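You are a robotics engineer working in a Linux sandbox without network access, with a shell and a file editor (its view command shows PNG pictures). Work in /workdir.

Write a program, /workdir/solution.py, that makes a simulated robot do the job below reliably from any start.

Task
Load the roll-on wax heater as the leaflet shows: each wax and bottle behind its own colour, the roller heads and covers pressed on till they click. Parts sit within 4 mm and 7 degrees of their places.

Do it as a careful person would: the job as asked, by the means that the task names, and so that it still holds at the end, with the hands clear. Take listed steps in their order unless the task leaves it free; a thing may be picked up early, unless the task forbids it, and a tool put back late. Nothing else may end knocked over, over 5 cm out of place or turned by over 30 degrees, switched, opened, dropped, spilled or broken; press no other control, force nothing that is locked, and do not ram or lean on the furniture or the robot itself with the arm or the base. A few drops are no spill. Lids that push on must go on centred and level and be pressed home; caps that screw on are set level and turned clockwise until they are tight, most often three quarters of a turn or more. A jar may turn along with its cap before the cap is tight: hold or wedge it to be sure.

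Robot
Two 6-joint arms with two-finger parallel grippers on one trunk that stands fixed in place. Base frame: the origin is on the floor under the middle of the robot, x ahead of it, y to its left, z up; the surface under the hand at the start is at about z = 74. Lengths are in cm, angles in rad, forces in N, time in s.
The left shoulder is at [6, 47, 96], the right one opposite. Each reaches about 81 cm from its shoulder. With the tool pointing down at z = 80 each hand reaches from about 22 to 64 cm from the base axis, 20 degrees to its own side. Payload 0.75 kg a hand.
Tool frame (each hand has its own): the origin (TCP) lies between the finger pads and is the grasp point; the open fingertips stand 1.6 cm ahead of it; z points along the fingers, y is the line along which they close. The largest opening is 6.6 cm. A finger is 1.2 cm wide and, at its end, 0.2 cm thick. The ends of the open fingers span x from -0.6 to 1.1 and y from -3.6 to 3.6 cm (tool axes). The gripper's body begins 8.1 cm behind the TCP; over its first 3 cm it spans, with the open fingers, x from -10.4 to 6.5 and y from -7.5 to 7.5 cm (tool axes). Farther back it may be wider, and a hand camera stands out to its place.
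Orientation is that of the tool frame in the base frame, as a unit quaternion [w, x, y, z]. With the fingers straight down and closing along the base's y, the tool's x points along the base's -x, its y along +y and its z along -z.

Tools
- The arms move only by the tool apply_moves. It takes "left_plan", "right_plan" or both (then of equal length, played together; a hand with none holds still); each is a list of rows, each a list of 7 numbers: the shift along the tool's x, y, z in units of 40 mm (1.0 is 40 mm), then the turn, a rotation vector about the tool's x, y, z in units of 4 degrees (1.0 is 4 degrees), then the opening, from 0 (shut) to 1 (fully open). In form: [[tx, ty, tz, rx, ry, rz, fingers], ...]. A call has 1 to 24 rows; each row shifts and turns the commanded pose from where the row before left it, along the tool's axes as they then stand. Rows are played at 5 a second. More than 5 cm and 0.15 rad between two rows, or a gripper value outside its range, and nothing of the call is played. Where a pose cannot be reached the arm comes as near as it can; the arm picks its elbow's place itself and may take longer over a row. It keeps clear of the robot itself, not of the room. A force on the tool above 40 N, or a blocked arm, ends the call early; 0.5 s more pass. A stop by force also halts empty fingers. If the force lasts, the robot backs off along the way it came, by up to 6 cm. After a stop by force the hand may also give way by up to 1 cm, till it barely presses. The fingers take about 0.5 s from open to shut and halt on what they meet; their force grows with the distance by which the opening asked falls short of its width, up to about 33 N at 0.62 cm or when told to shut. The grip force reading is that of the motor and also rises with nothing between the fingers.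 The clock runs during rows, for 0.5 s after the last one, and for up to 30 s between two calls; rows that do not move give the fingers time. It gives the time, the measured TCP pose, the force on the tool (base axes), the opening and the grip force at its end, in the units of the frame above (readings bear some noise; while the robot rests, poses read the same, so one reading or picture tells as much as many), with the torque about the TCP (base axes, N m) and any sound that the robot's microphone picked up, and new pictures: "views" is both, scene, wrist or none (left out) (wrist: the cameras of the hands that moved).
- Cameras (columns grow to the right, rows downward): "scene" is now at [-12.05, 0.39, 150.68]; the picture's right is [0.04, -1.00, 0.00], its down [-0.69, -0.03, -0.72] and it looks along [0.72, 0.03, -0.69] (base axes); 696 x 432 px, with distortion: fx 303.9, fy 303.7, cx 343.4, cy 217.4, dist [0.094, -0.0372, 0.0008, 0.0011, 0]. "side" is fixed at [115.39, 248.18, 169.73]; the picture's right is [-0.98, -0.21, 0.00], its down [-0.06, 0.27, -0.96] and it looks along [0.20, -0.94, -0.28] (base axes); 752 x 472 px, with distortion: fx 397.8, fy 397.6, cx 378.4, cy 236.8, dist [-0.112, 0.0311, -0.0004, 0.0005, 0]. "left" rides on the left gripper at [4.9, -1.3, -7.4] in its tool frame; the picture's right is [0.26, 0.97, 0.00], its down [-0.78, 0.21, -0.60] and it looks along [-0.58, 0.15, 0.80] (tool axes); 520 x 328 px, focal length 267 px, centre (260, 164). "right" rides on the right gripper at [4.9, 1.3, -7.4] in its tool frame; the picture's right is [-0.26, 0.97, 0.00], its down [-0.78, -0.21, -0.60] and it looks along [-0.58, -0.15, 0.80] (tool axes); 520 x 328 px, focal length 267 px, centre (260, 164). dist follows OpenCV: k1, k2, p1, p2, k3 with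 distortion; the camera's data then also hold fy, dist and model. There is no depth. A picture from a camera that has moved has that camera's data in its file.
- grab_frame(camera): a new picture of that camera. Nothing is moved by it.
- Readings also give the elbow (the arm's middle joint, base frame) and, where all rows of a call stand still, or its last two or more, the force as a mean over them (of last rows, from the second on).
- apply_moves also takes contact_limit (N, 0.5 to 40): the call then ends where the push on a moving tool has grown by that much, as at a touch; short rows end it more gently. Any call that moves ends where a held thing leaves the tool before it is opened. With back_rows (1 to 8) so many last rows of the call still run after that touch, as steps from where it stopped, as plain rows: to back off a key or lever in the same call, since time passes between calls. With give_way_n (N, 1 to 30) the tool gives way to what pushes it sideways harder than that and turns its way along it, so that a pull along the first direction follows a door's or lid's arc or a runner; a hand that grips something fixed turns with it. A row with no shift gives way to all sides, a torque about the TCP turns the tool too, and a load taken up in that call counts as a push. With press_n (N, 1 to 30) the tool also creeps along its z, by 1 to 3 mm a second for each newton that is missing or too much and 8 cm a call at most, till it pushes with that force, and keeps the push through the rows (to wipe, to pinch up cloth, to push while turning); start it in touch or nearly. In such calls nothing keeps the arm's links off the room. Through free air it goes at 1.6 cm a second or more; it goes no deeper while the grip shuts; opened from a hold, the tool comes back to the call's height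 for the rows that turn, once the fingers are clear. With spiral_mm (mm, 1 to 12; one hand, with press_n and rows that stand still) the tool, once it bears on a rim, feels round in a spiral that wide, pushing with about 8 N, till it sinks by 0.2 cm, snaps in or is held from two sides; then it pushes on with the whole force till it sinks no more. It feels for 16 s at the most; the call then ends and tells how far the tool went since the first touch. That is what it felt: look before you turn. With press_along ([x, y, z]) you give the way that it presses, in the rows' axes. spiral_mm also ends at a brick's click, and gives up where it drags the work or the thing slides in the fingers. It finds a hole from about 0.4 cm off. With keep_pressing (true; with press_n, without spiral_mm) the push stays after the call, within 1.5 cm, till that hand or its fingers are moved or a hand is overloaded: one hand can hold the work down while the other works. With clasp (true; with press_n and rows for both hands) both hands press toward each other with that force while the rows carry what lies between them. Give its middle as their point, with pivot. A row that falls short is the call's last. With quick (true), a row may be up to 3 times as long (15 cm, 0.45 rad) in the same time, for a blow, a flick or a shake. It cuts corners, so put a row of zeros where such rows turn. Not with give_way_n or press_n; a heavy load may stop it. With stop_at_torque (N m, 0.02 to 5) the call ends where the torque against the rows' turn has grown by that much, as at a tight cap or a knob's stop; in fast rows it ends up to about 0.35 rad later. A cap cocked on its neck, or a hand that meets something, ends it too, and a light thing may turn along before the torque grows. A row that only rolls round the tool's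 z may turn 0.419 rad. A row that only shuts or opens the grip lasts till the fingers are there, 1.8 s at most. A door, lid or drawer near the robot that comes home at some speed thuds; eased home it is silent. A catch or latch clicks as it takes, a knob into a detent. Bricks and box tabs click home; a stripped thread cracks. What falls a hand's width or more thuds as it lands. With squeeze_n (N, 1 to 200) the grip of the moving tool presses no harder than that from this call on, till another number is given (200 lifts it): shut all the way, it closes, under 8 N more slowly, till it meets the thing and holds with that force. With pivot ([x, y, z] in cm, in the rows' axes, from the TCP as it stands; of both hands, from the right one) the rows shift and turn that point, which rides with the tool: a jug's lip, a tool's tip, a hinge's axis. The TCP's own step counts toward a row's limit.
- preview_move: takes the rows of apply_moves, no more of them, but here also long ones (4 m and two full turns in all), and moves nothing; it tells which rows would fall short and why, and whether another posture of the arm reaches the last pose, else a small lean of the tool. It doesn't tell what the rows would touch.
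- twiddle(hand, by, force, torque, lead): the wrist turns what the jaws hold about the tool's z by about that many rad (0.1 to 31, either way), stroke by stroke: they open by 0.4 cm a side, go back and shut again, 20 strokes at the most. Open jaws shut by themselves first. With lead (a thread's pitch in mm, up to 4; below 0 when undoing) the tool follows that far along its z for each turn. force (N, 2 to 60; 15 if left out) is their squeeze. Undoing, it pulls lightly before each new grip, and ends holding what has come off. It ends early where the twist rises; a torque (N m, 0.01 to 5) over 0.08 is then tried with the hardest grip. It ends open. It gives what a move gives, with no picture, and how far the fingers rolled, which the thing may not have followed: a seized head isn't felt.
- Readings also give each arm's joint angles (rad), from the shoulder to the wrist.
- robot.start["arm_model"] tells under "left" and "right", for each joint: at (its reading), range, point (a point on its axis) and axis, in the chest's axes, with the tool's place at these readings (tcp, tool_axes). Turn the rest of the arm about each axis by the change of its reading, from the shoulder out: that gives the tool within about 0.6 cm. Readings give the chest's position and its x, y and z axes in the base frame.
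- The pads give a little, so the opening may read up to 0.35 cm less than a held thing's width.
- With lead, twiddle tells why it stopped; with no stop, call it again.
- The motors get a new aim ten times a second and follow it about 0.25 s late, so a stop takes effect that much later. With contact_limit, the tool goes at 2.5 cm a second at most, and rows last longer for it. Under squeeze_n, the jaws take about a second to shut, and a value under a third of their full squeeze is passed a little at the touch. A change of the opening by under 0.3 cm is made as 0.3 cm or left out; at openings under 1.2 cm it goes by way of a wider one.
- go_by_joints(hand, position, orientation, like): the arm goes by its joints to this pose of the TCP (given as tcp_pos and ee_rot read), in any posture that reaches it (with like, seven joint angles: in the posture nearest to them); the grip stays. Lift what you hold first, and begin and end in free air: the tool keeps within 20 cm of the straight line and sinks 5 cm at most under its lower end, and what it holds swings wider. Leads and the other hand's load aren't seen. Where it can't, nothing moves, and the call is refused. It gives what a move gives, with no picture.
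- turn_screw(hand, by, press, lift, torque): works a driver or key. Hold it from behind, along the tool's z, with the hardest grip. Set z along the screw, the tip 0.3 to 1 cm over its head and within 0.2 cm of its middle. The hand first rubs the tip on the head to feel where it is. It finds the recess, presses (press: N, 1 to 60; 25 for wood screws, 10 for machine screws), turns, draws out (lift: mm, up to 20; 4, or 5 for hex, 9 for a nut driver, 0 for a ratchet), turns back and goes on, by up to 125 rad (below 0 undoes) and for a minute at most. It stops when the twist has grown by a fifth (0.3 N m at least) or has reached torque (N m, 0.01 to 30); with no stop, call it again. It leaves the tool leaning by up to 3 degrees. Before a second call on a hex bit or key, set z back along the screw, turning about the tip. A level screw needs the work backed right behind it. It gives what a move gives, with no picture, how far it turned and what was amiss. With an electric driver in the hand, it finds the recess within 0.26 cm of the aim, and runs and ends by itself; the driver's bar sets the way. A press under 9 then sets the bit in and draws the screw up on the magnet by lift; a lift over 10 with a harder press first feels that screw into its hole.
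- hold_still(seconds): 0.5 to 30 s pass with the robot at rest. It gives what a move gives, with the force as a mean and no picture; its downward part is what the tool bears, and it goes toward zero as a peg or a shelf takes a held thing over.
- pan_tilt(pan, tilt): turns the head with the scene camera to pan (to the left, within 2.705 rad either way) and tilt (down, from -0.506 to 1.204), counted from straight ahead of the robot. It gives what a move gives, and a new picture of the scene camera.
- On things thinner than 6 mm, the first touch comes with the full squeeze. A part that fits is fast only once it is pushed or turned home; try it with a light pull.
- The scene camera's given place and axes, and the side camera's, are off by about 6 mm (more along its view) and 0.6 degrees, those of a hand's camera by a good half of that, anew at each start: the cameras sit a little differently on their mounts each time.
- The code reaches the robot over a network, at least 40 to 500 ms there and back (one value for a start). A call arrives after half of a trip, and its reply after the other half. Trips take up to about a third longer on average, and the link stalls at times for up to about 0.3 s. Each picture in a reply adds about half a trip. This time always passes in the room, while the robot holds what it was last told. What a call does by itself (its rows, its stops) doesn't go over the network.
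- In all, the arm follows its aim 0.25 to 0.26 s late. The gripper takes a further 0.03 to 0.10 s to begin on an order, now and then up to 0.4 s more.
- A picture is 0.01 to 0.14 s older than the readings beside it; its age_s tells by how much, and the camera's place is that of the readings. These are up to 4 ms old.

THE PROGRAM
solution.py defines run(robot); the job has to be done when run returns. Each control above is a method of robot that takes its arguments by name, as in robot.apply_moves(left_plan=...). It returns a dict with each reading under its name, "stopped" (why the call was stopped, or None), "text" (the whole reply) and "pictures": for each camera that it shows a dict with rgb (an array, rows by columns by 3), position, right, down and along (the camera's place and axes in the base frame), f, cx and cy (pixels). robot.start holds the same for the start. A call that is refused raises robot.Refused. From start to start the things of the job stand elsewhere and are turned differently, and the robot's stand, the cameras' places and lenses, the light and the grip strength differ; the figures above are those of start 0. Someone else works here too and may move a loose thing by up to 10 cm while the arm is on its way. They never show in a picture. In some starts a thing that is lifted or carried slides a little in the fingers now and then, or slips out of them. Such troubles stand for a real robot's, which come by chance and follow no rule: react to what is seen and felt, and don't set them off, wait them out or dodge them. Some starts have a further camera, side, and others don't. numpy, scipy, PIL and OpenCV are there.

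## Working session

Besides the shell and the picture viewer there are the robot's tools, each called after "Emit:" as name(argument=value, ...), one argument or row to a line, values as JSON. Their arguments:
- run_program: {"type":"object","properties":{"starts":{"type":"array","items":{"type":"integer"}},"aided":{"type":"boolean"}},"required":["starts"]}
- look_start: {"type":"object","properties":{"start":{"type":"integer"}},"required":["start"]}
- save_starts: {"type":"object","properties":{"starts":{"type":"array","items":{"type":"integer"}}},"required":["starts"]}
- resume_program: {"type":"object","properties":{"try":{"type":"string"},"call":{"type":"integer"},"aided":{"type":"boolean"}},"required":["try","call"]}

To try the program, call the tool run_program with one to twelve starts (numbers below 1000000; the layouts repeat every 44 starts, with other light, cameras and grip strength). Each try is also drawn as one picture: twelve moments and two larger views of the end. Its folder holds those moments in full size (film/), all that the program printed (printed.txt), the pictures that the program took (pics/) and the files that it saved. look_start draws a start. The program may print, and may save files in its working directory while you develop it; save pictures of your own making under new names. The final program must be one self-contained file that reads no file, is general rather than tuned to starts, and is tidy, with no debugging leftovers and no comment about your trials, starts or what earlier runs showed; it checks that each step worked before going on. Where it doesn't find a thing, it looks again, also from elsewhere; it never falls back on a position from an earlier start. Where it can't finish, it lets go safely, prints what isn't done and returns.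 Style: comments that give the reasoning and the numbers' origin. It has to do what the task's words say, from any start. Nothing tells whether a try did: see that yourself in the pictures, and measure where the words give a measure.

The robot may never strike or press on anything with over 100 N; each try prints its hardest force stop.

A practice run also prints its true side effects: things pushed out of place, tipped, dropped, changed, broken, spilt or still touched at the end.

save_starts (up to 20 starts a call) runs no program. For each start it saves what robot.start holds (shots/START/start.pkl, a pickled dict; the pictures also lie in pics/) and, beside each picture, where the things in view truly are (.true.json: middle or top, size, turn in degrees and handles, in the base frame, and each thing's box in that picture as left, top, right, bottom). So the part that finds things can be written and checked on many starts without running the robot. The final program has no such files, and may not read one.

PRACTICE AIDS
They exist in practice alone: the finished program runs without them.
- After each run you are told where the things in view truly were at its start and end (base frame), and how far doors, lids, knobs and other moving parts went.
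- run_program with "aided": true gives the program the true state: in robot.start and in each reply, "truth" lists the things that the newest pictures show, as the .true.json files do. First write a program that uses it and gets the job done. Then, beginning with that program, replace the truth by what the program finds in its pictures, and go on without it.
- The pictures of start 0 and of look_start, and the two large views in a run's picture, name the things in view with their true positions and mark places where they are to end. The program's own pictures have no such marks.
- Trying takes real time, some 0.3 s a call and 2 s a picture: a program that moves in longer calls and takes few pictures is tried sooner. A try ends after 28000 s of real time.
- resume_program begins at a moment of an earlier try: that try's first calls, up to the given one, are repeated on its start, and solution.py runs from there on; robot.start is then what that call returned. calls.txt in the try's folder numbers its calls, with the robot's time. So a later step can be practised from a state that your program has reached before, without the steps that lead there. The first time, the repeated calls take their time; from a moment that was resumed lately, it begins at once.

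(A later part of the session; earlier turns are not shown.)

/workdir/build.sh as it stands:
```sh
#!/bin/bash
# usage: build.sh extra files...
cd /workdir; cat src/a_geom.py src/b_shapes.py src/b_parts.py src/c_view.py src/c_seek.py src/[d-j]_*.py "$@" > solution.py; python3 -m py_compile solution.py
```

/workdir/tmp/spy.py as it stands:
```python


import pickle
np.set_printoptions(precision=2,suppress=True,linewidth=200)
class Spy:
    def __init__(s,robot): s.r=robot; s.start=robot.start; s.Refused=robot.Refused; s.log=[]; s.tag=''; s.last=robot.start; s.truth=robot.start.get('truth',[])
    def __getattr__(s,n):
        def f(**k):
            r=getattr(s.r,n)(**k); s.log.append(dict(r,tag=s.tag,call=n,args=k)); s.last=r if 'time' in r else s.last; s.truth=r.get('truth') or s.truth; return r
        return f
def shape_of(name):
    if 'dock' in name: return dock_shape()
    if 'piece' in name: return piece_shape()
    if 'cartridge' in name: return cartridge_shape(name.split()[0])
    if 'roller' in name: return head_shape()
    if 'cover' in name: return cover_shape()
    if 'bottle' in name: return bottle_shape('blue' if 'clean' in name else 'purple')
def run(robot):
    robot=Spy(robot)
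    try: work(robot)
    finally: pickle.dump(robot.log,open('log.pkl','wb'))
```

```bash
cd /workdir; cat src/d_arm.py src/e_eye.py src/f_table.py
```

```text
# -------------------------------------------------------------------- arms
DOWN = np.diag([-1.0, 1.0, -1.0])
WIDEST = 6.6


class Trouble(Exception):
    """A step did not go as it should."""


class Arm:
    """One arm. Poses given to it are true ones; it allows for the errors of its readings.

    Joints, in rad: waist, upper arm from the vertical, bend of the elbow, forearm roll, wrist
    pitch, tool roll. The last three meet in one point, so the joints follow in closed form."""
    # The ranges of robot.start["arm_model"] with a margin. Below 25 degrees of bend the elbow is
    # too near its full stretch, and below 20 degrees of pitch the two rolls fall in line.
    LOWEST = np.radians([-120, -60, 25, -165, 20, -168])
    HIGHEST = np.radians([120, 78, 150, 165, 122, 168])
    # Friction holds each joint this far short of its command (rad, going down and going up),
    # and the motors give way by this stiffness (N cm per rad). Both are read off the readings.
    LAG = np.array([[-2, -14, -7, -3, -3, -4], [2, 7, 6, 3, 4, 4]]) / 1000
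    STIFFNESS = np.array([60, 240, 220, 25, 110, 10]) * 100.0
    # The longest step of a row (cm, rad): within the limits of apply_moves, and gentle to a load.
    STRIDE, SWING = 3.0, 0.12

    def __init__(self, robot, name):
        self.robot, self.name = robot, name
        self.side = 1 if name == "left" else -1
        model = robot.start["arm_model"][name]
        points = np.array(model["point"] + [model["tcp"]]) + robot.start["chest position"]
        self.shoulder = points[1]
        self.upper, self.fore, self.hand = np.linalg.norm(np.diff(points[[1, 3, 5, 7]], axis=0), axis=1)
        self.note(robot.start)
        self.command = self.aim = self.read
        self.fingers, self.clicked = 1.0, False
        self.lag, self.trim, self.trimmed = np.zeros(6), np.zeros(6), 0
        self.error = (np.zeros(3), np.eye(3))
        self.errors = [(self.joints(self.read), self.error)]

    def note(self, reply):
        w, x, y, z = reply[self.name + "_ee_rot"]
        self.read = Pose(reply[self.name + "_tcp_pos"], Rotation.from_quat([x, y, z, w]).as_matrix())
        self.width = reply[self.name + "_opening"]
        self.force = np.array(reply[self.name + "_force"], float)

    def wrist(self, pose):
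        return pose.p - self.hand * pose.R[:, 2]

    def joints(self, pose):
        way = self.wrist(pose) - self.shoulder
        span = np.linalg.norm(way)
        waist, slope = np.arctan2(way[1], way[0]), np.arccos(way[2] / span)
        upper, fore = (slope + s * np.arccos(min((a * a + span * span - b * b) / (2 * a * span), 1))
                       for s, a, b in ((-1, self.upper, self.fore), (1, self.fore, self.upper)))
        wrist = Rotation.from_euler("ZY", [waist, fore]).inv() * Rotation.from_matrix(pose.R)
        return np.r_[waist, upper, fore - upper, wrist.as_euler("ZYZ")]

    def forward(self, q):
        """The tool's pose at these joints, and how its twist follows from their changes."""
        upper, fore = Rotation.from_euler("ZY", [[q[0], q[1]], [q[0], q[1] + q[2]]]).as_matrix()
        R = fore @ Rotation.from_euler("ZYZ", q[3:]).as_matrix()
        elbow = self.shoulder + self.upper * upper[:, 2]
        wrist = elbow + self.fore * fore[:, 2]
        tool = Pose(wrist + self.hand * R[:, 2], R)
        axes = np.array([EZ, upper[:, 1], upper[:, 1], fore[:, 2], fore @ (-np.sin(q[3]), np.cos(q[3]), 0), R[:, 2]])
        levers = tool.p - np.array([self.shoulder, self.shoulder, elbow, wrist, wrist, wrist])
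        return tool, np.c_[axes, np.cross(axes, levers)].T

    def reaches(self, pose, spare=0.0):
        """Whether the arm gets to this true pose with `spare` degrees left in each joint."""
        q, spare = self.joints(self.as_read(pose)), np.radians(spare)
        return bool(np.all((q > self.LOWEST + spare) & (q < self.HIGHEST - spare)))

    def recalled(self, pose):
        """The readings' error (shift, turn in tool axes) as seen in the likest posture; newer wins."""
        q = self.joints(pose)
        ages = np.arange(len(self.errors))[::-1]
        gaps = [np.linalg.norm(q - known) for known, _ in self.errors] + 0.15 * ages / (ages + 5.0)
        return self.errors[np.argmin(gaps)][1]

    def learn(self, view):
        """Keeps the error of the readings that a fitted picture of this hand shows."""
        self.error = (view.frame.p - view.read.p, view.read.R.T @ view.frame.R)
        self.errors.append((self.joints(view.read), self.error))

    def as_true(self, pose):
        return Pose(pose.p + self.error[0], pose.R @ self.error[1])

    def as_read(self, pose, error=None):
        shift, twist = error or self.error
        return Pose(pose.p - shift, pose.R @ twist.T)

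    @property
    def pose(self):
        return self.as_true(self.read)

    def between(self, a, b, stride):
        """Poses from a to b. The wrist goes straight, which keeps it within reach; the tool turns
        as it would by even steps of the joints, which keeps those within their ranges."""
        qa, qb, wa, wb = self.joints(a), self.joints(b), self.wrist(a), self.wrist(b)
        turning = np.linalg.norm(b.twist_from(a)[:3]) > 0.5 or np.abs(qb - qa).max() > 2.5
        for count in range(1, 200):
            poses = [a]
            for s in np.arange(1, count + 1) / count:
                R = self.forward(qa + s * (qb - qa))[0].R if turning else a.moved(s * b.twist_from(a)).R
                poses.append(Pose(wa + s * (wb - wa) + self.hand * R[:, 2], R))
            steps = np.array([n.twist_from(m) for m, n in zip(poses, poses[1:])])
            if np.all(np.linalg.norm(steps.reshape(-1, 2, 3), axis=2) <= (self.SWING, stride)):
                return poses[1:]

    def play(self, commands, still=0, **options):
        """Commands these poses row by row and rests for `still` rows. Gives the last reply."""
        rows = []
        for pose in list(commands) + [commands[-1] if commands else self.command] * still:
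            step = self.command.inverse() * pose
            rows.append([*map(float, np.r_[step.p, np.degrees(rotvec(step.R))] / 4), float(self.fingers)])
            self.command = pose
        views = options.pop("views", "none")
        for first in range(0, len(rows), 24):
            reply = self.robot.apply_moves(**{self.name + "_plan": rows[first:first + 24]}, **options,
                                           views=views if first + 24 >= len(rows) else "none")
            self.note(reply)
            self.clicked |= any(word in str(reply.get("heard")) for word in ("snap", "click"))
            if reply["stopped"] or "out of reach" in reply["text"]:
                # A call that ends early leaves the command where the tool is.
                self.command = self.aim = self.read
                raise Trouble(f"the {self.name} arm stopped: {reply['stopped'] or 'out of reach'}")
        return reply

    def lead(self, start, aim, push=(0, 0, 0)):
        """The command that brings the tool from `start` to `aim` against the joints' friction,
        and there pushes with the force `push` (N, base axes).

        A joint with less than one step of its encoder to go (1.5 mrad) keeps its present lead."""
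        q = self.joints(aim)
        way = q - self.joints(start)
        self.lag = np.select([way < -0.0015, way > 0.0015], self.LAG, self.lag)
        give = self.forward(q)[1][3:].T @ push / self.STIFFNESS
        return self.forward(q + self.lag + give)[0].moved(self.trim)

    def go(self, *poses, stride=STRIDE, push=(0, 0, 0), **options):
        """Moves through these true poses, to within a few millimetres."""
        aims = [self.as_read(pose) for pose in poses]
        if not all(self.reaches(pose, -4) for pose in poses):
            raise Trouble(f"a pose is beyond the {self.name} arm's reach")
        if np.linalg.norm(aims[-1].p - self.read.p) > 12:
            self.trim, self.trimmed = np.zeros(6), 0
        commands = [self.command]
        for aim in aims:
            start = ([self.aim] + self.between(self.aim, aim, stride))[-2]
            commands += self.between(commands[-1], self.lead(start, aim, push), stride)
            self.aim = aim
        return self.play(commands[1:], still=1, **options)

    def run_up(self, pose, heading):
        """Poses by which every joint comes to `pose` from the side that it leaves behind when the
        tool goes on along `heading`. So its friction and its play act alike each time."""
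        q = self.joints(pose)
        onward = np.sign(self.joints(pose.shifted(heading)) - q)
        back = self.forward(q - onward * (0.004, 0.016, 0.012, 0.005, 0.006, 0))[0]
        return back, back, pose

    def settle(self, pose, heading, times=1, **options):
        """Comes to a pose in free air so many times, and trims away the mean of the misses.

        Each call ends about 1 mm and 0.3 degrees off by chance, so a later miss counts for less."""
        for count in range(times):
            reply = self.go(*self.run_up(pose, heading), stride=1.0, **(options if count == times - 1 else {}))
            self.trim = self.trim + self.aim.twist_from(self.read) / (self.trimmed + 1.3)
            self.trimmed = min(self.trimmed + 1, 2)
        return reply

    def pulled_in(self, pose):
        """The pose, shifted level toward the shoulder as far as the arm's length asks."""
        for _ in range(40):
            if self.joints(self.as_read(pose))[2] > self.LOWEST[2] + 0.05:
                break
            pose = pose.shifted(0.5 * unit((self.shoulder - self.wrist(pose)) * (1, 1, 0)))
        return pose

    def grip(self, width, **options):
        """Sets the opening (cm) and waits for the fingers."""
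        self.fingers = np.clip(width / WIDEST, 0, 1)
        return self.play([], still=3, **options)


# ------------------------------------------------------------------- hands
class Hand(Arm):
    """An arm with its camera and with what it holds (`hold` is that part's pose in the tool)."""
    FOREARM = block_shape((7, 7, 33))

    def __init__(self, robot, name):
        super().__init__(robot, name)
        self.mount = self.held = self.hold = self.origin = None

    def grips(self, part):
        """Whether the opening is that of this part's thickness; the pads give by up to 0.35 cm."""
        return -0.5 < self.width - part.shape.size[1] < 0.25

    def calibrate(self, picture):
        """Finds how the camera really sits on the hand, from the outline of the open fingers."""
        view = View(picture, self.read, sigmas(0.4, 0.4, 0.35, 0.5))
        view.prior, view.mount, results = view.mount, Pose(), []
        fingers = Body(finger_outline(), Pose())
        # The camera is 9 cm from the fingers: 3 mm along its view shift each of them by 3 pixels.
        for depth in np.linspace(-1.2, 1.2, 9):
            view.frame = view.prior.shifted(depth * view.prior.R[:, 2])
            lock(view, [fingers], reach=1.2, rolls=[0])
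            fit([view], [fingers], blurs=(2, 1.3, 0.8))
            results.append((fingers.support, view.frame))
        self.mount_support, self.mount = max(results, key=lambda r: r[0])

    def view(self, reply=None):
        """The hand camera's picture in a reply, or a new one."""
        picture = (reply or self.robot.grab_frame(camera=self.name))["pictures"][self.name]
        # The readings are off by degrees, but they place the TCP to 2 or 3 mm.
        view = View(picture, self.read, sigmas(3, 3, 0.25, 0.25))
        view.mount, view.watching = self.mount, False
        view.frame, view.prior = self.pose, Pose(self.read.p, self.pose.R)
        covered = sum(view.patch(view.frame.carry([c for z in (1.7, -5) for c in finger_corners(self.width, side, z)]))
                      for side in (-1, 1))
        view.free = cv2.dilate(covered, np.ones((7, 7), np.uint8)) == 0
        return view

    def aimed(self, target, azimuth, elevation, distance, below=0):
        """The pose whose camera looks at the target toward this azimuth, from this far above.

        The target then lies `below` degrees from the picture's middle, away from the fingers."""
        ray = turn(EZ, azimuth) @ turn(EY, elevation) @ EX
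        # The camera's axis is tipped 36 degrees from the tool's z. It sits to one side: a nearly
        # level ray passes midway between the fingers if it is turned by 9 degrees.
        aside = 9 * self.side * (elevation < 50)
        R = turn(EZ, azimuth - aside) @ turn(EY, elevation - below - 54) @ DOWN
        return Pose(target - distance * ray - R @ self.mount.p, R)

    def bodies(self, pose=None, width=None):
        """The gripper, the forearm and what is held, as they stand now or would at this pose."""
        pose = pose or self.pose
        q = self.joints(pose)
        fore = Rotation.from_euler("ZY", [q[0], q[1] + q[2]]).as_matrix()
        bodies = [Body(gripper_shape(round(width or self.width, 1)), pose),
                  Body(self.FOREARM, Pose(self.wrist(pose) - self.fore * fore[:, 2], fore))]
        return bodies + ([Body(self.held.shape, pose * self.hold)] if self.held else [])


# ------------------------------------------------------------------ the table
class Kind:
    """A kind of part. Heights count from its foot.

    tips: how far down the fingertips come. They take it across its thickness, and stay above
    what receives it.
    rest: how high it sits on what receives it. entry: how far above that it first meets it."""

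    def __init__(self, name, shape, tips, rest, entry, squeeze=200, clicks=False):
        self.name, self.shape, self.tips, self.rest, self.entry = name, shape, tips, rest, entry
        self.squeeze, self.clicks, self.thickness = squeeze, clicks, shape.size[1]
        # The fingers thicken outward, so among neighbours they open by no more than 9 mm a side.
        self.opening = self.thickness + 1.8
        self.yaws = range(0, 360, 30 if shape.round else 180)

    def grip(self, yaw, tilt, tip=0):
        """The tool in the part's frame: tilted about the line of closing, tipped across it."""
        R = turn(EZ, yaw) @ turn(EX, tip) @ turn(EY, tilt) @ DOWN
        lowest = min((turn(EY, tilt) @ DOWN @ corner)[2] for corner in finger_corners(0, 1, 1.7))
        return Pose((0, 0, self.tips - lowest), R)


class Seat:
    """A place in or on a receiver: the dock, or the part in another seat."""

    def __init__(self, name, kind, below=None, at=(0, 0)):
        self.name, self.kind, self.below = name, kind, below
        self.offset, self.part, self.done = Pose((*at, kind.rest)), None, False
        self.foot = self.offset.p + (below.foot if below else 0)


def leaflet():
    """All seats in the leaflet's order. Within a step, the parts nearer in their tray come first."""
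    piece = Kind("hand piece", piece_shape(), 5.0, PLATE, RIM - PLATE)
    head = Kind("roller head", head_shape(), 0.3, 9.8, 0.8, clicks=True)
    cover = Kind("cover", cover_shape(), 3.0, 7.8, 0.7, clicks=True)
    pieces = {wax: Seat(f"{wax} hand piece", piece, at=SOCKETS[wax]) for wax in WAXES}
    cartridges = {wax: Seat(f"{wax} cartridge", Kind("cartridge", cartridge_shape(wax), 8.4, FLOOR, 8.5 - FLOOR),
                            pieces[wax]) for wax in ("aloe", "honey", "rose")}
    heads = [Seat(f"{wax} roller head", head, cartridges[wax]) for wax in WAXES[::-1]]
    covers = [Seat(f"{wax} cover", cover, pieces[wax]) for wax in WAXES[::-1]]
    bottles = [Seat(f"{colour} bottle", Kind("bottle", bottle_shape(colour), 4.2, PLATE, RIM - PLATE), at=at)
               for colour, at in RINGS.items()]
    return [*pieces.values(), *cartridges.values(), *heads, *covers, *bottles]


class Table:
    """What stands where, and the ways of the hands through it."""
    # The robot's own plinth, as measured in the pictures, and the height of the trays' rims.
    PLINTH = Body(block_shape((8, 130, 9.3)), Pose((13, 0, TABLE)))
    RIMS = TABLE + 1.2

    def __init__(self, robot):
        self.robot = robot
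        self.hands = [Hand(robot, name) for name in ("left", "right")]
        for hand in self.hands:
            hand.calibrate(robot.start["pictures"][hand.name])
        self.seats, self.loose, self.dock = leaflet(), [], None

    def other(self, hand):
        return self.hands[hand is self.hands[0]]

    @property
    def loaded(self):
        """The dock and the parts on it."""
        return ([self.dock] if self.dock else []) + [seat.part for seat in self.seats if seat.part]

    def things(self, *without):
        return [body for body in self.loaded + self.loose if body not in without]

    def place_of(self, seat):
        return (seat.below.part if seat.below else self.dock).pose * seat.offset

    def room(self, hand, pose, others=None):
        """How far a hand at this pose is from all things and from the other hand, or from `others`."""
        own = hand.bodies(pose)
        others = self.other(hand).bodies() if others is None else others
        lowest = min(body.pose.carry(body.shape.hull)[:, 2].min() for body in own)
        return gap(own, [*self.things(), self.PLINTH, *others], min(lowest - self.RIMS, 5))

    def raised(self, hand, pose, room, way=EZ, others=()):
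        """The pose, moved along `way` till the hand has this much room."""
        for height in np.arange(0, 22, 0.5):
            higher = hand.pulled_in(pose.shifted(height * way))
            if self.room(hand, higher, others) >= room:
                break
        return higher

    def travel(self, hand, goal, **options):
        """Brings a hand to a pose in free air, by the least detour that keeps 2.5 cm from everything.

        A detour goes up, or to the hand's own side, which is away from the other hand."""
        hand.error = hand.recalled(goal)
        start, goal = hand.as_true(hand.aim), hand.pulled_in(goal)
        least = min(2.5, self.room(hand, start) - 0.2, self.room(hand, goal) - 0.2)
        routes = []
        for rise, aside in [(None, 0), *sorted(itertools.product((0, 3, 6, 10, 15), (0, 4, 9)), key=sum)]:
            route = [goal]
            if rise is not None:
                top = max(start.p[2], goal.p[2]) + rise
                route[:0] = [hand.pulled_in(pose.shifted((0, aside * hand.side, top - pose.p[2]))) for pose in (start, goal)]
            if not all(hand.reaches(pose, -3) for pose in route):
                continue
            spare = 0
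            for pose in (pose for a, b in zip([start] + route, route) for pose in hand.between(a, b, 2.5)):
                # Only the first and last 4 cm may be as tight as the ends are.
                at_end = min(np.linalg.norm(pose.p - end.p) for end in (start, goal)) < 4
                spare = min(spare, self.room(hand, pose) - (least if at_end else 2.5))
                if spare < -1.2:
                    break
            routes.append((spare, route))
            if spare == 0:
                break
        spare, route = max(routes, key=lambda r: r[0], default=(-np.inf, None))
        if spare < -1.2:
            raise Trouble(f"the {hand.name} hand has no free way")
        return hand.go(*route, **options)

    def park(self, hand):
        """Beside its own shoulder a hand is out of the other's way and of the head camera's view."""
        place = Pose((24, 52 * hand.side, 100), DOWN)
        if np.linalg.norm(hand.pose.p - place.p) > 3:
            self.travel(hand, place)
```

```bash
cd /workdir; cat src/g_survey.py src/h_dock.py src/j_job.py
```

```text
class Surveyor(Table):
    """Finds the dock and the loose parts."""
    STANDING = sigmas(0.2, 10, 2, 0.1)

    def find_dock(self):
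        """The head camera shows the whole table, and the dock is large enough for it."""
        for hand in self.hands:
            self.park(hand)
        shape = dock_shape([(seat.kind.shape, seat.foot) for seat in self.seats if seat.part])
        for pan, tilt in ((0, 0.9), (0.2, 1.05), (-0.2, 0.75)):
            picture = self.robot.pan_tilt(pan=pan, tilt=tilt)["pictures"]["scene"]
            view = View(picture, Pose(picture["position"]), sigmas(0.6, 0.6, 0.6, 0.6))
            tries = [seek(view, shape, np.array([x, y, TABLE]), 15, range(0, 360, 6))
                     for x in (32, 52) for y in (-8, 12)]
            dock = max(tries, key=lambda body: body.edges + 0.3 * body.colours)
            if dock.support > 0.5 and dock.edges > 0.2:
                return self.move_load(standing(*dock.pose.p[:2], TABLE, dock.pose.yaw))
        raise Trouble("the dock is not to be seen")

    def move_load(self, pose):
        """Takes note that the dock, with all that is on it, now stands at this pose."""
        self.dock = self.dock or Body(dock_shape(), pose)
        change = pose * self.dock.pose.inverse()
        for body in self.loaded:
            body.pose = body.prior = change * body.pose

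    def missing(self):
        """For each shape, how many loose parts the open seats still ask for."""
        wanted = Counter(seat.kind.shape for seat in self.seats if not seat.part)
        return wanted - Counter(body.shape for body in self.loose)

    def survey(self, hands):
        """Finds the loose parts anew on the sides of these hands.

        From the head, parts in a row hide each other, so the hands look down on them: at places
        13 cm apart, which is the width of the view between the fingers. If that leaves parts
        missing, they look again from between these places, and at the table's near half."""
        others = [body for body in self.loose if all(body.finder is not hand for hand in hands)]
        earlier, found = self.loose, []
        for x, first, azimuth in ((55, 5, 0), (58, 11, 12), (40, 2, -12), (30, 22, 0)):
            for hand in hands:
                # What was seen before stays an obstacle till the new pictures are in.
                self.loose = earlier + found
                for y in range(first, 56, 13):
                    target = np.array([x, y * hand.side + 2, TRAY + 4])
                    pose = hand.pulled_in(hand.aimed(target, azimuth * hand.side, 66, 32))
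                    found += self.look_down(hand, self.raised(hand, pose, 3), others)
                self.park(hand)
            self.loose = list(others)
            for body in sorted(found, key=lambda b: -b.score):
                if self.missing()[body.shape] and not any(clash(body, other) for other in self.things()):
                    self.loose.append(body)
            if not self.missing() and min(body.score for body in self.loose) > 0.58:
                return
            hands, found, others = self.hands, found + others, []

    def look_down(self, hand, pose, known):
        """The loose parts in a picture from this pose, placed by what it shows of the hand's errors."""
        view = hand.view(self.travel(hand, pose, views="wrist"))
        anchors = []
        if Trace(view, self.dock, self.loaded).weight.sum() > 100:
            if lock(view, self.loaded, reach=4) > 0.55:
                anchors = [Body(self.dock.shape, self.dock.pose, sigmas(0.1, 0.7, 0.8, 0.05))]
            else:
                view.frame = view.prior
        shapes = {seat.kind.shape: None for seat in self.seats if not seat.part}
        middle = view.ground(view.centre, TRAY)[0]
        for _ in range(2):
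            before = view.frame
            found = detect(view, shapes, middle, 30, self.loaded + known)
            for body in found:
                body.spread, body.finder = self.STANDING, hand
            # That the parts stand upright on one level shows how the hand truly leans.
            fit([view], found + anchors, self.loaded[1:], (3, 2, 1.3, 1))
            if np.linalg.norm(view.frame.twist_from(before)[:3]) < np.radians(1.5):
                break
        if anchors or len(found) >= 3:
            hand.learn(view)
        return found

    def confirm(self, hand, reply, part):
        """Whether a loose part is still there; brings it and its neighbours up to date."""
        view = hand.view(reply)
        group = [body for body in self.loose if body is part or np.linalg.norm(body.pose.p - part.pose.p) < 16
                 and Trace(view, body, self.things()).weight.sum() > 12]
        screens = self.things(*group)
        seen = refind(view, group, screens, self.STANDING)
        if not seen[group.index(part)].real:
            return False
        for old, new in zip(group, seen):
            if new.real:
                old.pose = old.prior = new.pose
        hand.learn(view)
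        return True


class Docker(Surveyor):
    """Brings the dock to where both arms reach all of it from above, its labels toward the robot."""
    HOME = standing(28, 0, TABLE, -90)

    def dock_way(self, straight):
        """Poses 2 cm or 8 degrees apart: `straight` cm toward the robot, on to the middle between
        the trays' near ends, where there is room to turn, round, and home."""
        here = self.dock.pose
        x, y = here.p[:2]
        stops = [(x, y, here.yaw)]
        yaw = here.yaw + wrap(self.HOME.yaw - here.yaw)
        if x > 32:
            middle = np.mean([side * min((side * body.pose.p[1] for body in self.loose
                                          if side * (body.pose.p[1] - y) > 0), default=30) for side in (1, -1)])
            stops += [(max(x - straight, min(41, x)), y, here.yaw), (min(41, x), middle, here.yaw),
                      (min(41, x), middle, yaw), (28, middle, yaw)]
        stops = np.array(stops + [(*self.HOME.p[:2], yaw)])
        way = [here]
        for a, b in zip(stops, stops[1:]):
            count = int(np.linalg.norm((b - a) / (2, 2, 8)) + 0.9)
            way += [standing(*stop[:2], TABLE, stop[2]) for stop in np.linspace(a, b, count + 1)[1:]]
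        return way

    def dock_plan(self, hands):
        """The hand and the grip on a socket that leave the least of the way: (hand, grip, poses).

        Turning the dock by an outer socket would pry the fingers open, so those only tow it."""
        options = []
        for straight, hand, wax, yaw, tilt, tip in itertools.product(
                (0, 9), hands, WAXES, (0, 180), (0, -12, 12, -24, 24, -35, 35), (0, -8, 8)):
            grip = Pose((*SOCKETS[wax], RIM + 0.2 + 0.006 * abs(tilt)),
                        turn(EZ, yaw) @ turn(EX, tip) @ turn(EY, tilt) @ DOWN)
            # Tilted far toward its long side, the gripper would come down on the dock.
            if grip.R[2, 0] > 0.45 or not hand.reaches(self.dock.pose * grip, 5):
                continue
            way, poses = self.dock_way(straight), []
            for pose in way:
                tool = pose * grip
                if not hand.reaches(tool, 5) or gap(hand.bodies(tool), [*self.loose, self.PLINTH], 1.5) < 1.5 \
                        or poses and np.abs(hand.joints(tool) - hand.joints(poses[-1] * grip)).max() > 0.6 \
                        or wax != "rose" and (len(poses) > 6 or abs(wrap(pose.yaw - way[0].yaw)) > 1):
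                    break
                poses.append(pose)
            if len(poses) > min(2, len(way) - 1):
                cost = len(way) - len(poses) + 0.05 * abs(tilt) + 0.4 * abs(tip) + 0.3 * straight + 2 * (wax != "rose")
                options.append((cost, hand, grip, poses))
        if not options:
            raise Trouble("the dock is out of reach")
        return min(options, key=lambda o: o[0])[1:]

    def sight_dock(self, hand, reply):
        """Whether this hand's picture shows the dock where it is thought to be; refines both."""
        view = hand.view(reply)
        if lock(view, self.loaded, self.loose, reach=3.5) < 0.5:
            return False
        seen = Body(self.dock.shape, self.dock.pose, sigmas(0.05, 1.0, 1.2, 0.03))
        fit([view], [seen], self.things(self.dock), (1.6, 1, 0.8))
        self.move_load(seen.pose)
        hand.learn(view)
        return True

    def locate_dock(self):
        """The head camera places the dock to a centimetre; a hand above it does so to 3 mm."""
        for hand in (hand for hand in self.hands if not hand.held):
            self.park(self.other(hand))
            hand.fingers = 1
            above = self.dock.pose * Pose((-11 * hand.side, 0, RIM + 4), turn(EZ, 90 - 90 * hand.side) @ DOWN)
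            if self.sight_dock(hand, self.travel(hand, self.raised(hand, above, 3), views="wrist")):
                return
        raise Trouble("the hands do not see the dock")

    def slide_dock(self):
        """The dock is heavier than a hand's payload, so it is slid, with a part of its weight lifted."""
        for _ in range(8):
            miss = self.HOME.twist_from(self.dock.pose)
            if np.linalg.norm(miss[3:5]) < 2 and abs(miss[2]) < np.radians(6):
                return self.locate_dock()
            hand, grip, _ = self.dock_plan(self.hands)
            self.park(self.other(hand))
            above = self.raised(hand, (self.dock.pose * grip).shifted(10 * EZ), 3)
            try:
                if self.sight_dock(hand, self.travel(hand, above, views="wrist")):
                    self.drag_dock(hand)
            except Trouble as trouble:
                print(trouble)
            self.find_dock()
        raise Trouble("the dock could not be brought within reach")

    def drag_dock(self, hand):
        _, grip, way = self.dock_plan([hand])
        way = [way[0].inverse() * pose for pose in way]
        above = self.raised(hand, (self.dock.pose * grip).shifted(4.5 * EZ), 2.0)
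        if not self.sight_dock(hand, self.travel(hand, above, views="wrist")):
            return
        # The socket is 4.92 cm across: the open fingers clear it by 8 mm a side.
        way = [self.dock.pose * pose for pose in way]
        hand.settle(hand.pulled_in((way[0] * grip).shifted(2.5 * EZ)), -EZ)
        try:
            hand.go(way[0] * grip, stride=1.0)
            hand.grip(0, squeeze_n=200)
            if abs(hand.width - 4.9) > 0.45:
                raise Trouble("the fingers missed the dock's socket")
            # The closing fingers have squared the hand. A command 1.8 cm higher lifts some 10 N.
            grip = Pose(grip.p, (way[0].inverse() * hand.pose).R)
            way = way[:1] + list(itertools.takewhile(lambda pose: hand.reaches(pose * grip, -2), way[1:]))
            lift = 1.0 if grip.p[0] else 1.8
            hand.go(*[(pose * grip).shifted(lift * EZ) for pose in way], stride=1.5)
            hand.go(way[-1] * grip, stride=0.6)
        finally:
            hand.grip(WIDEST)
            left = hand.pose * grip.inverse()
            self.move_load(standing(*left.p[:2], TABLE, left.yaw))
            hand.go(hand.pulled_in(hand.pose.shifted(7 * EZ)))


class Job(Loader):
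    """Works through the leaflet, and begins a step afresh when it goes wrong."""

    def withdraw(self, hand):
        """Gets a hand clear, straight up. One that holds nothing opens first."""
        if hand.held and not hand.grips(hand.held):
            hand.held = None
        if not hand.held and hand.fingers < 1:
            hand.grip(WIDEST)
        if self.room(hand, hand.pose, ()) < 2.5:
            hand.go(self.raised(hand, hand.pose, 3), stride=1.5)

    def set_down(self, hand):
        """Stands the held part back where it was taken from."""
        part = hand.held
        tool = hand.origin * hand.hold.inverse()
        self.travel(hand, self.raised(hand, tool, 2.5))
        try:
            hand.go(hand.pulled_in(tool.shifted(1.2 * EZ)), hand.pulled_in(tool.shifted(-0.8 * EZ)), stride=1.0, contact_limit=7)
        except Trouble:
            pass
        hand.grip(WIDEST)
        hand.held, part.pose, part.spread = None, hand.origin, self.STANDING
        self.loose.append(part)
        self.withdraw(hand)

    def regroup(self, seat, attempt):
        """Finds out anew where everything is."""
        for hand in self.hands:
            self.withdraw(hand)
        if seat.part and not seat.done:
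            seat.part = None
        self.find_dock()
        self.locate_dock()
        for hand in self.hands:
            if hand.held and attempt % 2:
                self.set_down(hand)
        if not any(hand.held for hand in self.hands):
            self.survey(self.hands)

    def fill(self, seat):
        for attempt in range(4):
            try:
                if attempt:
                    self.regroup(seat, attempt - 1)
                self.put(next((hand for hand in self.hands if hand.held), None) or self.take(seat), seat)
                return
            except Trouble as trouble:
                print(f"{seat.name}: {trouble}")
        for hand in self.hands:
            self.withdraw(hand)
            if hand.held:
                self.set_down(hand)
```

```bash
cd /workdir; cat src/i_load.py; echo 'NSEATS=14; STOP=False' > tmp/x5.py; ./build.sh tmp/spy.py tmp/dbg.py tmp/x5.py
```

```text
class Loader(Docker):
    """Takes the parts from the trays and puts them in their seats."""
    TILTS = (0, -10, 10, -18, 18, -25, 25, -32, 32)

    def setting(self, hand, seat, hold, spare=12):
        """How to turn a part that is held like this on its seat: (cost, its pose there), or None.

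        The readings' error in that posture may not be known yet, hence the `spare` degrees."""
        place, options = self.place_of(seat), []
        for yaw in seat.kind.yaws:
            pose = place * standing(0, 0, 0, yaw)
            tool = pose * hold.inverse()
            if all(hand.reaches(tool.shifted(height * EZ), spare) for height in (0, seat.kind.entry + 3)):
                beside = [body for body in self.loaded if not (seat.below and body is seat.below.part)]
                room = gap(hand.bodies(tool, seat.kind.opening)[:2], [*beside, self.PLINTH], 2.0)
                if room > 0.5:
                    # The gripper's long side is best turned away from the other hand, which watches.
                    options.append((8 * (2 - room) + 2 * abs(hand.joints(tool)[5]) + 2 * hand.side * tool.R[1, 0], pose))
        return min(options, key=lambda o: o[0], default=None)

    def plan(self, seat, part, hands, yaws=None):
        """The plainest grip that a hand can take on the part and bring to the seat.

        A tilt about the line of closing brings the wrist nearer at no cost. A tip across that
        line tips the part as the fingers shut, so it is kept for what is out of reach otherwise."""
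        kind, options, best = seat.kind, [], (np.inf, None)
        tips = [0] if kind.shape.round else [0, -6, 6, -12, 12, -17, 17, -22, 22, -27, 27]
        for hand, yaw, tilt, tip in itertools.product(hands, yaws or kind.yaws, self.TILTS, tips):
            tool = part.pose * kind.grip(yaw, tilt, tip)
            if hand.reaches(tool, 5):
                options.append((abs(tilt) + 1.5 * abs(tip) + 2 * abs(hand.joints(tool)[5]), hand, yaw, tilt, tip, tool))
        for cost, hand, yaw, tilt, tip, tool in sorted(options, key=lambda o: o[0]):
            if cost > best[0]:
                break
            room = min(gap(hand.bodies(tool.shifted(-back * tool.R[:, 2]), kind.opening), self.things(part), 1.0)
                       for back in (0, 3))
            setting = room > 0.3 and self.setting(hand, seat, kind.grip(yaw, tilt).inverse())
            if setting and cost + setting[0] + 30 * (1 - room) < best[0]:
                best = (cost + setting[0] + 30 * (1 - room), (hand, yaw, tilt, tip))
        return best[1]

    def take(self, seat):
        """Picks up a part for this seat. Gives the hand that holds it, or None if it has to look anew."""
        kind = seat.kind
        parts = sorted((body for body in self.loose if body.shape is kind.shape), key=lambda b: b.pose.p[0])
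        part, plan = next(((p, plan) for p in parts for plan in [self.plan(seat, p, self.hands)] if plan), (None, None))
        if plan is None:
            raise Trouble(f"no {kind.name} is within reach")
        hand, yaw, tilt, tip = plan
        tool = part.pose * kind.grip(yaw, tilt, tip)
        # The first look is from above all loose things, in case one of them has been moved.
        above = hand.pulled_in(tool.shifted(-(TRAY + 14.5 - tool.p[2]) / abs(tool.R[2, 2]) * tool.R[:, 2]))
        hand.fingers = 1
        if not self.confirm(hand, self.travel(hand, self.raised(hand, above, 2.5), views="wrist"), part):
            raise Trouble(f"the {kind.name} is no longer where it was")
        for attempt in range(5):
            plan = self.plan(seat, part, [hand], [yaw])
            if plan is None:
                raise Trouble(f"the {kind.name} is out of reach")
            _, yaw, tilt, tip = plan
            tool = part.pose * kind.grip(yaw, tilt, tip)
            # The second is from where the fingertips are 1 cm above its top.
            back = (kind.shape.size[2] - kind.tips + 1) / abs(tool.R[2, 2]) * -tool.R[:, 2]
            if not self.confirm(hand, hand.settle(tool.shifted(back), tool.R[:, 2], views="wrist"), part):
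                raise Trouble(f"the {kind.name} is no longer where it was")
            tool = part.pose * kind.grip(yaw, tilt, tip)
            miss = tool.shifted(back).twist_from(hand.pose)
            if np.linalg.norm(miss[3:]) < 0.7 and np.linalg.norm(miss[:3]) < np.radians(3 + attempt) \
                    and hand.reaches(tool, -2):
                break
        else:
            raise Trouble(f"the hand did not come to rest over the {kind.name}")
        hand.fingers = kind.opening / WIDEST
        hand.go(tool.shifted(0.7 * back), tool, stride=1.0, contact_limit=14)
        hand.hold = kind.grip(yaw, tilt).inverse()
        if tip:
            # Shutting lightly, the hand follows the part's top as it tips about its foot.
            lift = kind.thickness / 2 * abs(np.sin(np.radians(tip))) + 0.1
            hand.fingers = 0
            hand.go(Pose(part.pose.p + lift * EZ - tool.R @ hand.hold.p, tool.R), stride=0.5, squeeze_n=4)
        hand.grip(0, squeeze_n=kind.squeeze)
        if not hand.grips(part):
            raise Trouble(f"the fingers missed the {kind.name} (opening {hand.width:.1f} cm)")
        self.loose.remove(part)
        hand.held, hand.origin = part, part.pose
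        hand.go(self.raised(hand, hand.pose, 2.5), stride=1.5)
        self.check_grip(hand)
        return hand

    def check_grip(self, hand):
        if not hand.grips(hand.held):
            raise Trouble(f"the part has left the fingers (opening {hand.width:.1f} cm)")

    def posts(self, watcher, target, obstacles):
        """Poses for the watching hand on either side of the row, 90 degrees apart as seen from the target."""
        posts, labels = [], self.dock.pose.carry([(0, -4.6, PLATE)])
        for side in (1, -1):
            options = []
            for off, elevation, distance, below in itertools.product(
                    (45, 35, 55, 25), (14, 20, 28, 36, 46), (24, 28, 32), (16, 8, 22)):
                # The dock sets the picture right, so it is to lie in the half that the fingers leave free.
                over = np.degrees((target[2] - TABLE - RIM - 1) / distance) * np.cos(np.radians(elevation))
                pose = watcher.aimed(target, -watcher.side * (90 + side * off), elevation, distance, below - over)
                if watcher.reaches(pose, 6) and in_sight(pose.carry(watcher.mount.p), labels, None, [self.PLINTH]).all():
                    options.append((abs(off - 45) + abs(elevation - 26) + 3 * distance + 1.5 * abs(below - 16), pose))
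            for _, pose in sorted(options, key=lambda o: o[0]):
                if self.room(watcher, pose, obstacles) > 2.8:
                    posts.append(pose)
                    break
        if not posts:
            raise Trouble("there is no place to watch from")
        return sorted(posts, key=lambda pose: np.linalg.norm(pose.p - watcher.pose.p))

    def watch(self, watcher, hand, reply=None):
        """The watching hand's picture, set right by the dock and its load."""
        view = watcher.view(reply)
        if lock(view, self.loaded, [*hand.bodies(), *self.loose, self.PLINTH], reach=3.0) < 0.38:
            raise Trouble("the dock is not where it was")
        watcher.learn(view)
        view.watching = True
        return view

    def measure(self, views, part, screens):
        """Fits a part at the dock, and what is already on it, to pictures that show it."""
        screens = [*screens, *self.loose, self.PLINTH]
        others = [body for body in self.loaded if body is not part]
        guesses = [part.pose]
        for view in views:
            trial = copy.copy(view)
            trial.prior = view.frame
            lock(trial, [Body(part.shape, guesses[-1])], [*others, *screens], reach=1.5, rolls=(0, -3, 3))
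            guesses.append(view.frame * trial.frame.inverse() * guesses[-1])
        if part.shape.clear:
            # Its edges are faint beside those that show through it.
            guesses += [part.pose.shifted(0.35 * s * e) for s in (-1, 1) for e in (EX, EY, EZ)]
        results = []
        for part.pose in guesses:
            trials = [copy.copy(view) for view in views]
            for trial in trials:
                if trial.watching:
                    trial.prior, trial.spread = trial.frame, sigmas(0.05, 0.05, 0.02, 0.02)
            fit(trials, [part], [*others, *screens], (3.5, 2.5, 1.6, 1.0))
            surprise = part.pose.twist_from(part.prior) / part.spread
            results.append((merit(part) - 0.15 * surprise @ surprise, part.pose, [t.frame for t in trials]))
        _, part.pose, frames = max(results, key=lambda r: r[0])
        for view, frame in zip(views, frames):
            view.frame = frame
        fit(views, [part, *others], screens, (2, 1.3, 1.0, 0.8))
        return part.support

    def sight(self, hand, views):
        """Measures the held part, and so how it truly sits under the hand. Gives the surprise.

        One picture tells little along its line of sight; there the last measurement holds."""
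        part = hand.held
        self.check_grip(hand)
        part.pose = part.prior = hand.pose * hand.hold
        part.spread = sigmas(3, 3, 0.6, 0.5) if len(views) > 1 else sigmas(0.7, 0.7, 0.08, 0.08)
        own = []
        if part.shape.clear:
            # The hand's own camera sees the dock through it, and its edges from near by.
            own = [hand.view()]
            if Trace(own[0], self.dock, self.loaded).weight.sum() > 40:
                lock(own[0], self.loaded, [*self.loose, self.PLINTH], reach=1.5)
                part.pose = own[0].frame * hand.hold
        if self.measure(views + own, part, hand.bodies()[:2]) < 0.4:
            raise Trouble("the held part is not to be seen")
        for view in own:
            hand.learn(view)
        hand.hold = hand.pose.inverse() * part.pose
        return part.pose.twist_from(part.prior)

    def both_sides(self, watcher, hand, posts, target):
        """A picture from each post, beginning with the one that the watcher stands at."""
        views = [self.watch(watcher, hand)]
        if len(posts) > 1:
            posts.reverse()
            # The straight way would cut in toward the working hand, so the watcher swings round.
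            middle = watcher.aimed(target, -90 * watcher.side, 42, 29, 16)
            self.travel(watcher, self.raised(watcher, middle, 3, unit(middle.p - target), hand.bodies()))
            views.append(self.watch(watcher, hand, self.travel(watcher, posts[0], views="wrist")))
        return views

    def press(self, hand, tool, clicks, limit):
        """Pushes down toward a pose of the tool till the part is home, or the force reads `limit`.

        Some 6 N of that reading are the joints' own friction, and the arm gives 1 cm to 10 N."""
        height, push = hand.pose.p[2] - tool.p[2], 0
        for _ in range(25):
            aim, left = 0, limit + 3 - hand.force[2]
            if height > 0.9:
                aim, push = max(height - np.clip(left / 10, 0.4, 1.5), 0), max(hand.force[2] - 6, 0)
            else:
                push += min(left, 5)
            hand.go(tool.shifted(aim * EZ), push=-push * EZ, stride=0.5)
            before, height = height, hand.pose.p[2] - tool.p[2]
            home = hand.clicked if clicks else height < 0.3 and before - height < 0.1
            # Going deeper than the seat allows, the fingers are sliding on the part or past it.
            if home or height < -0.5 or hand.force[2] > limit and before - height < 0.2:
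                break
        hand.go(tool.shifted(height * EZ), push=-2 * EZ)
        return home

    def put(self, hand, seat):
        """Brings the held part into its seat, led by what the other hand's camera shows."""
        kind, watcher, part = seat.kind, self.other(hand), hand.held
        setting = self.setting(hand, seat, hand.hold, spare=2)
        if setting is None:
            raise Trouble(f"the {kind.name} cannot be brought to its seat in this grip")
        way_round = self.place_of(seat).inverse() * setting[1]

        def goal(height=0):
            return (self.place_of(seat) * way_round).shifted(height * EZ)

        def tool(height=0):
            return goal(height) * hand.hold.inverse()

        def both_sides():
            return self.both_sides(watcher, hand, posts, target)

        def look(thorough):
            return both_sides() if thorough or kind.shape.clear else [self.watch(watcher, hand)]

        first = self.raised(hand, tool(kind.entry + 1), 2.0)
        target = goal(kind.entry + 1).p
        posts = self.posts(watcher, target, hand.bodies(tool(), WIDEST) + hand.bodies(first))
        watcher.fingers = 1
        self.travel(watcher, posts[0])
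        self.travel(hand, first)
        self.sight(hand, look(True))
        hand.go(hand.pulled_in(tool(part.pose.p[2] - goal().p[2])), stride=1.5)
        hand.go(tool(kind.entry + 1.2), stride=1.5, contact_limit=12)
        hover, doubtful, hand.clicked = kind.entry + 0.5, False, False
        for attempt in range(8):
            hand.settle(tool(hover), -EZ, 1 if hand.trimmed else 2)
            surprise = self.sight(hand, look(doubtful))
            doubtful = np.linalg.norm(surprise[3:]) > 0.25 or np.linalg.norm(surprise[:3]) > np.radians(1.5)
            if doubtful:
                continue
            # A part that meets a rim instead of the opening stays behind by the 7 mm of this try.
            hand.go(*hand.run_up(tool(hover), -EZ), tool(kind.entry - 0.7), stride=0.5)
            seated = tool()
            if kind.clicks:
                if self.press(hand, seated, True, 28):
                    break
                # If it stands in line, the grip was too weak; the fingertips will press it home.
                self.sight(hand, look(True))
                miss = part.pose.twist_from(goal())
                if np.linalg.norm(miss[3:5]) < 0.2 and miss[5] < kind.entry and part.pose.lean < 4:
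                    break
            elif hand.pose.p[2] - seated.p[2] < kind.entry - 0.3:
                self.press(hand, seated, False, 28)
                break
            hand.go(tool(hover), stride=0.5)
            doubtful = True
        else:
            raise Trouble(f"the {kind.name} does not go in")
        part.pose = hand.pose * hand.hold
        hand.grip(kind.opening)
        hand.held, seat.part = None, part
        for attempt in range(3):
            hand.go(self.raised(hand, hand.pose, 2.5), stride=1.5)
            part.prior, part.spread = part.pose, sigmas(1.5, 2, 0.3, 0.4)
            seen = self.measure(both_sides(), part, hand.bodies()) > 0.4
            miss = part.pose.twist_from(goal())
            # Three quarters of the task's 4 mm and 7 degrees leave room for the error of measuring.
            if not seen or np.linalg.norm(miss[3:5]) > 0.3 or np.linalg.norm(miss[:3]) > np.radians(5.2):
                break
            if miss[5] < 0.25 and (hand.clicked or not kind.clicks):
                part.pose = part.prior = standing(*part.pose.p[:2], goal().p[2], part.pose.yaw)
                part.spread = sigmas(0.2, 0.7, 0.04, 0.03)
                seat.done = True
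                return
            if attempt < 2:
                self.poke(hand, kind, seated, miss[5])
                part.pose = part.pose.shifted(-miss[5] * EZ)
        raise Trouble(f"the {seat.name} does not sit as it should")

    def poke(self, hand, kind, seated, height):
        """Presses on the top of a part that is `height` short of the place where `seated` held it.

        Fingertips 6 mm apart stand firmly on a flat top, and astride the crest of a roller."""
        corner = min((seated.R @ c for c in finger_corners(0, 1, 1.7)), key=lambda c: c[2])
        tool = seated.shifted((-corner[0], -corner[1], kind.shape.size[2] - kind.tips))
        hand.grip(0.6, squeeze_n=200)
        hand.settle(tool.shifted((height + 0.8) * EZ), -EZ)
        self.press(hand, tool, kind.clicks, 33)
        hand.go(tool.shifted((height + 1.5) * EZ))
        hand.fingers = 1
```

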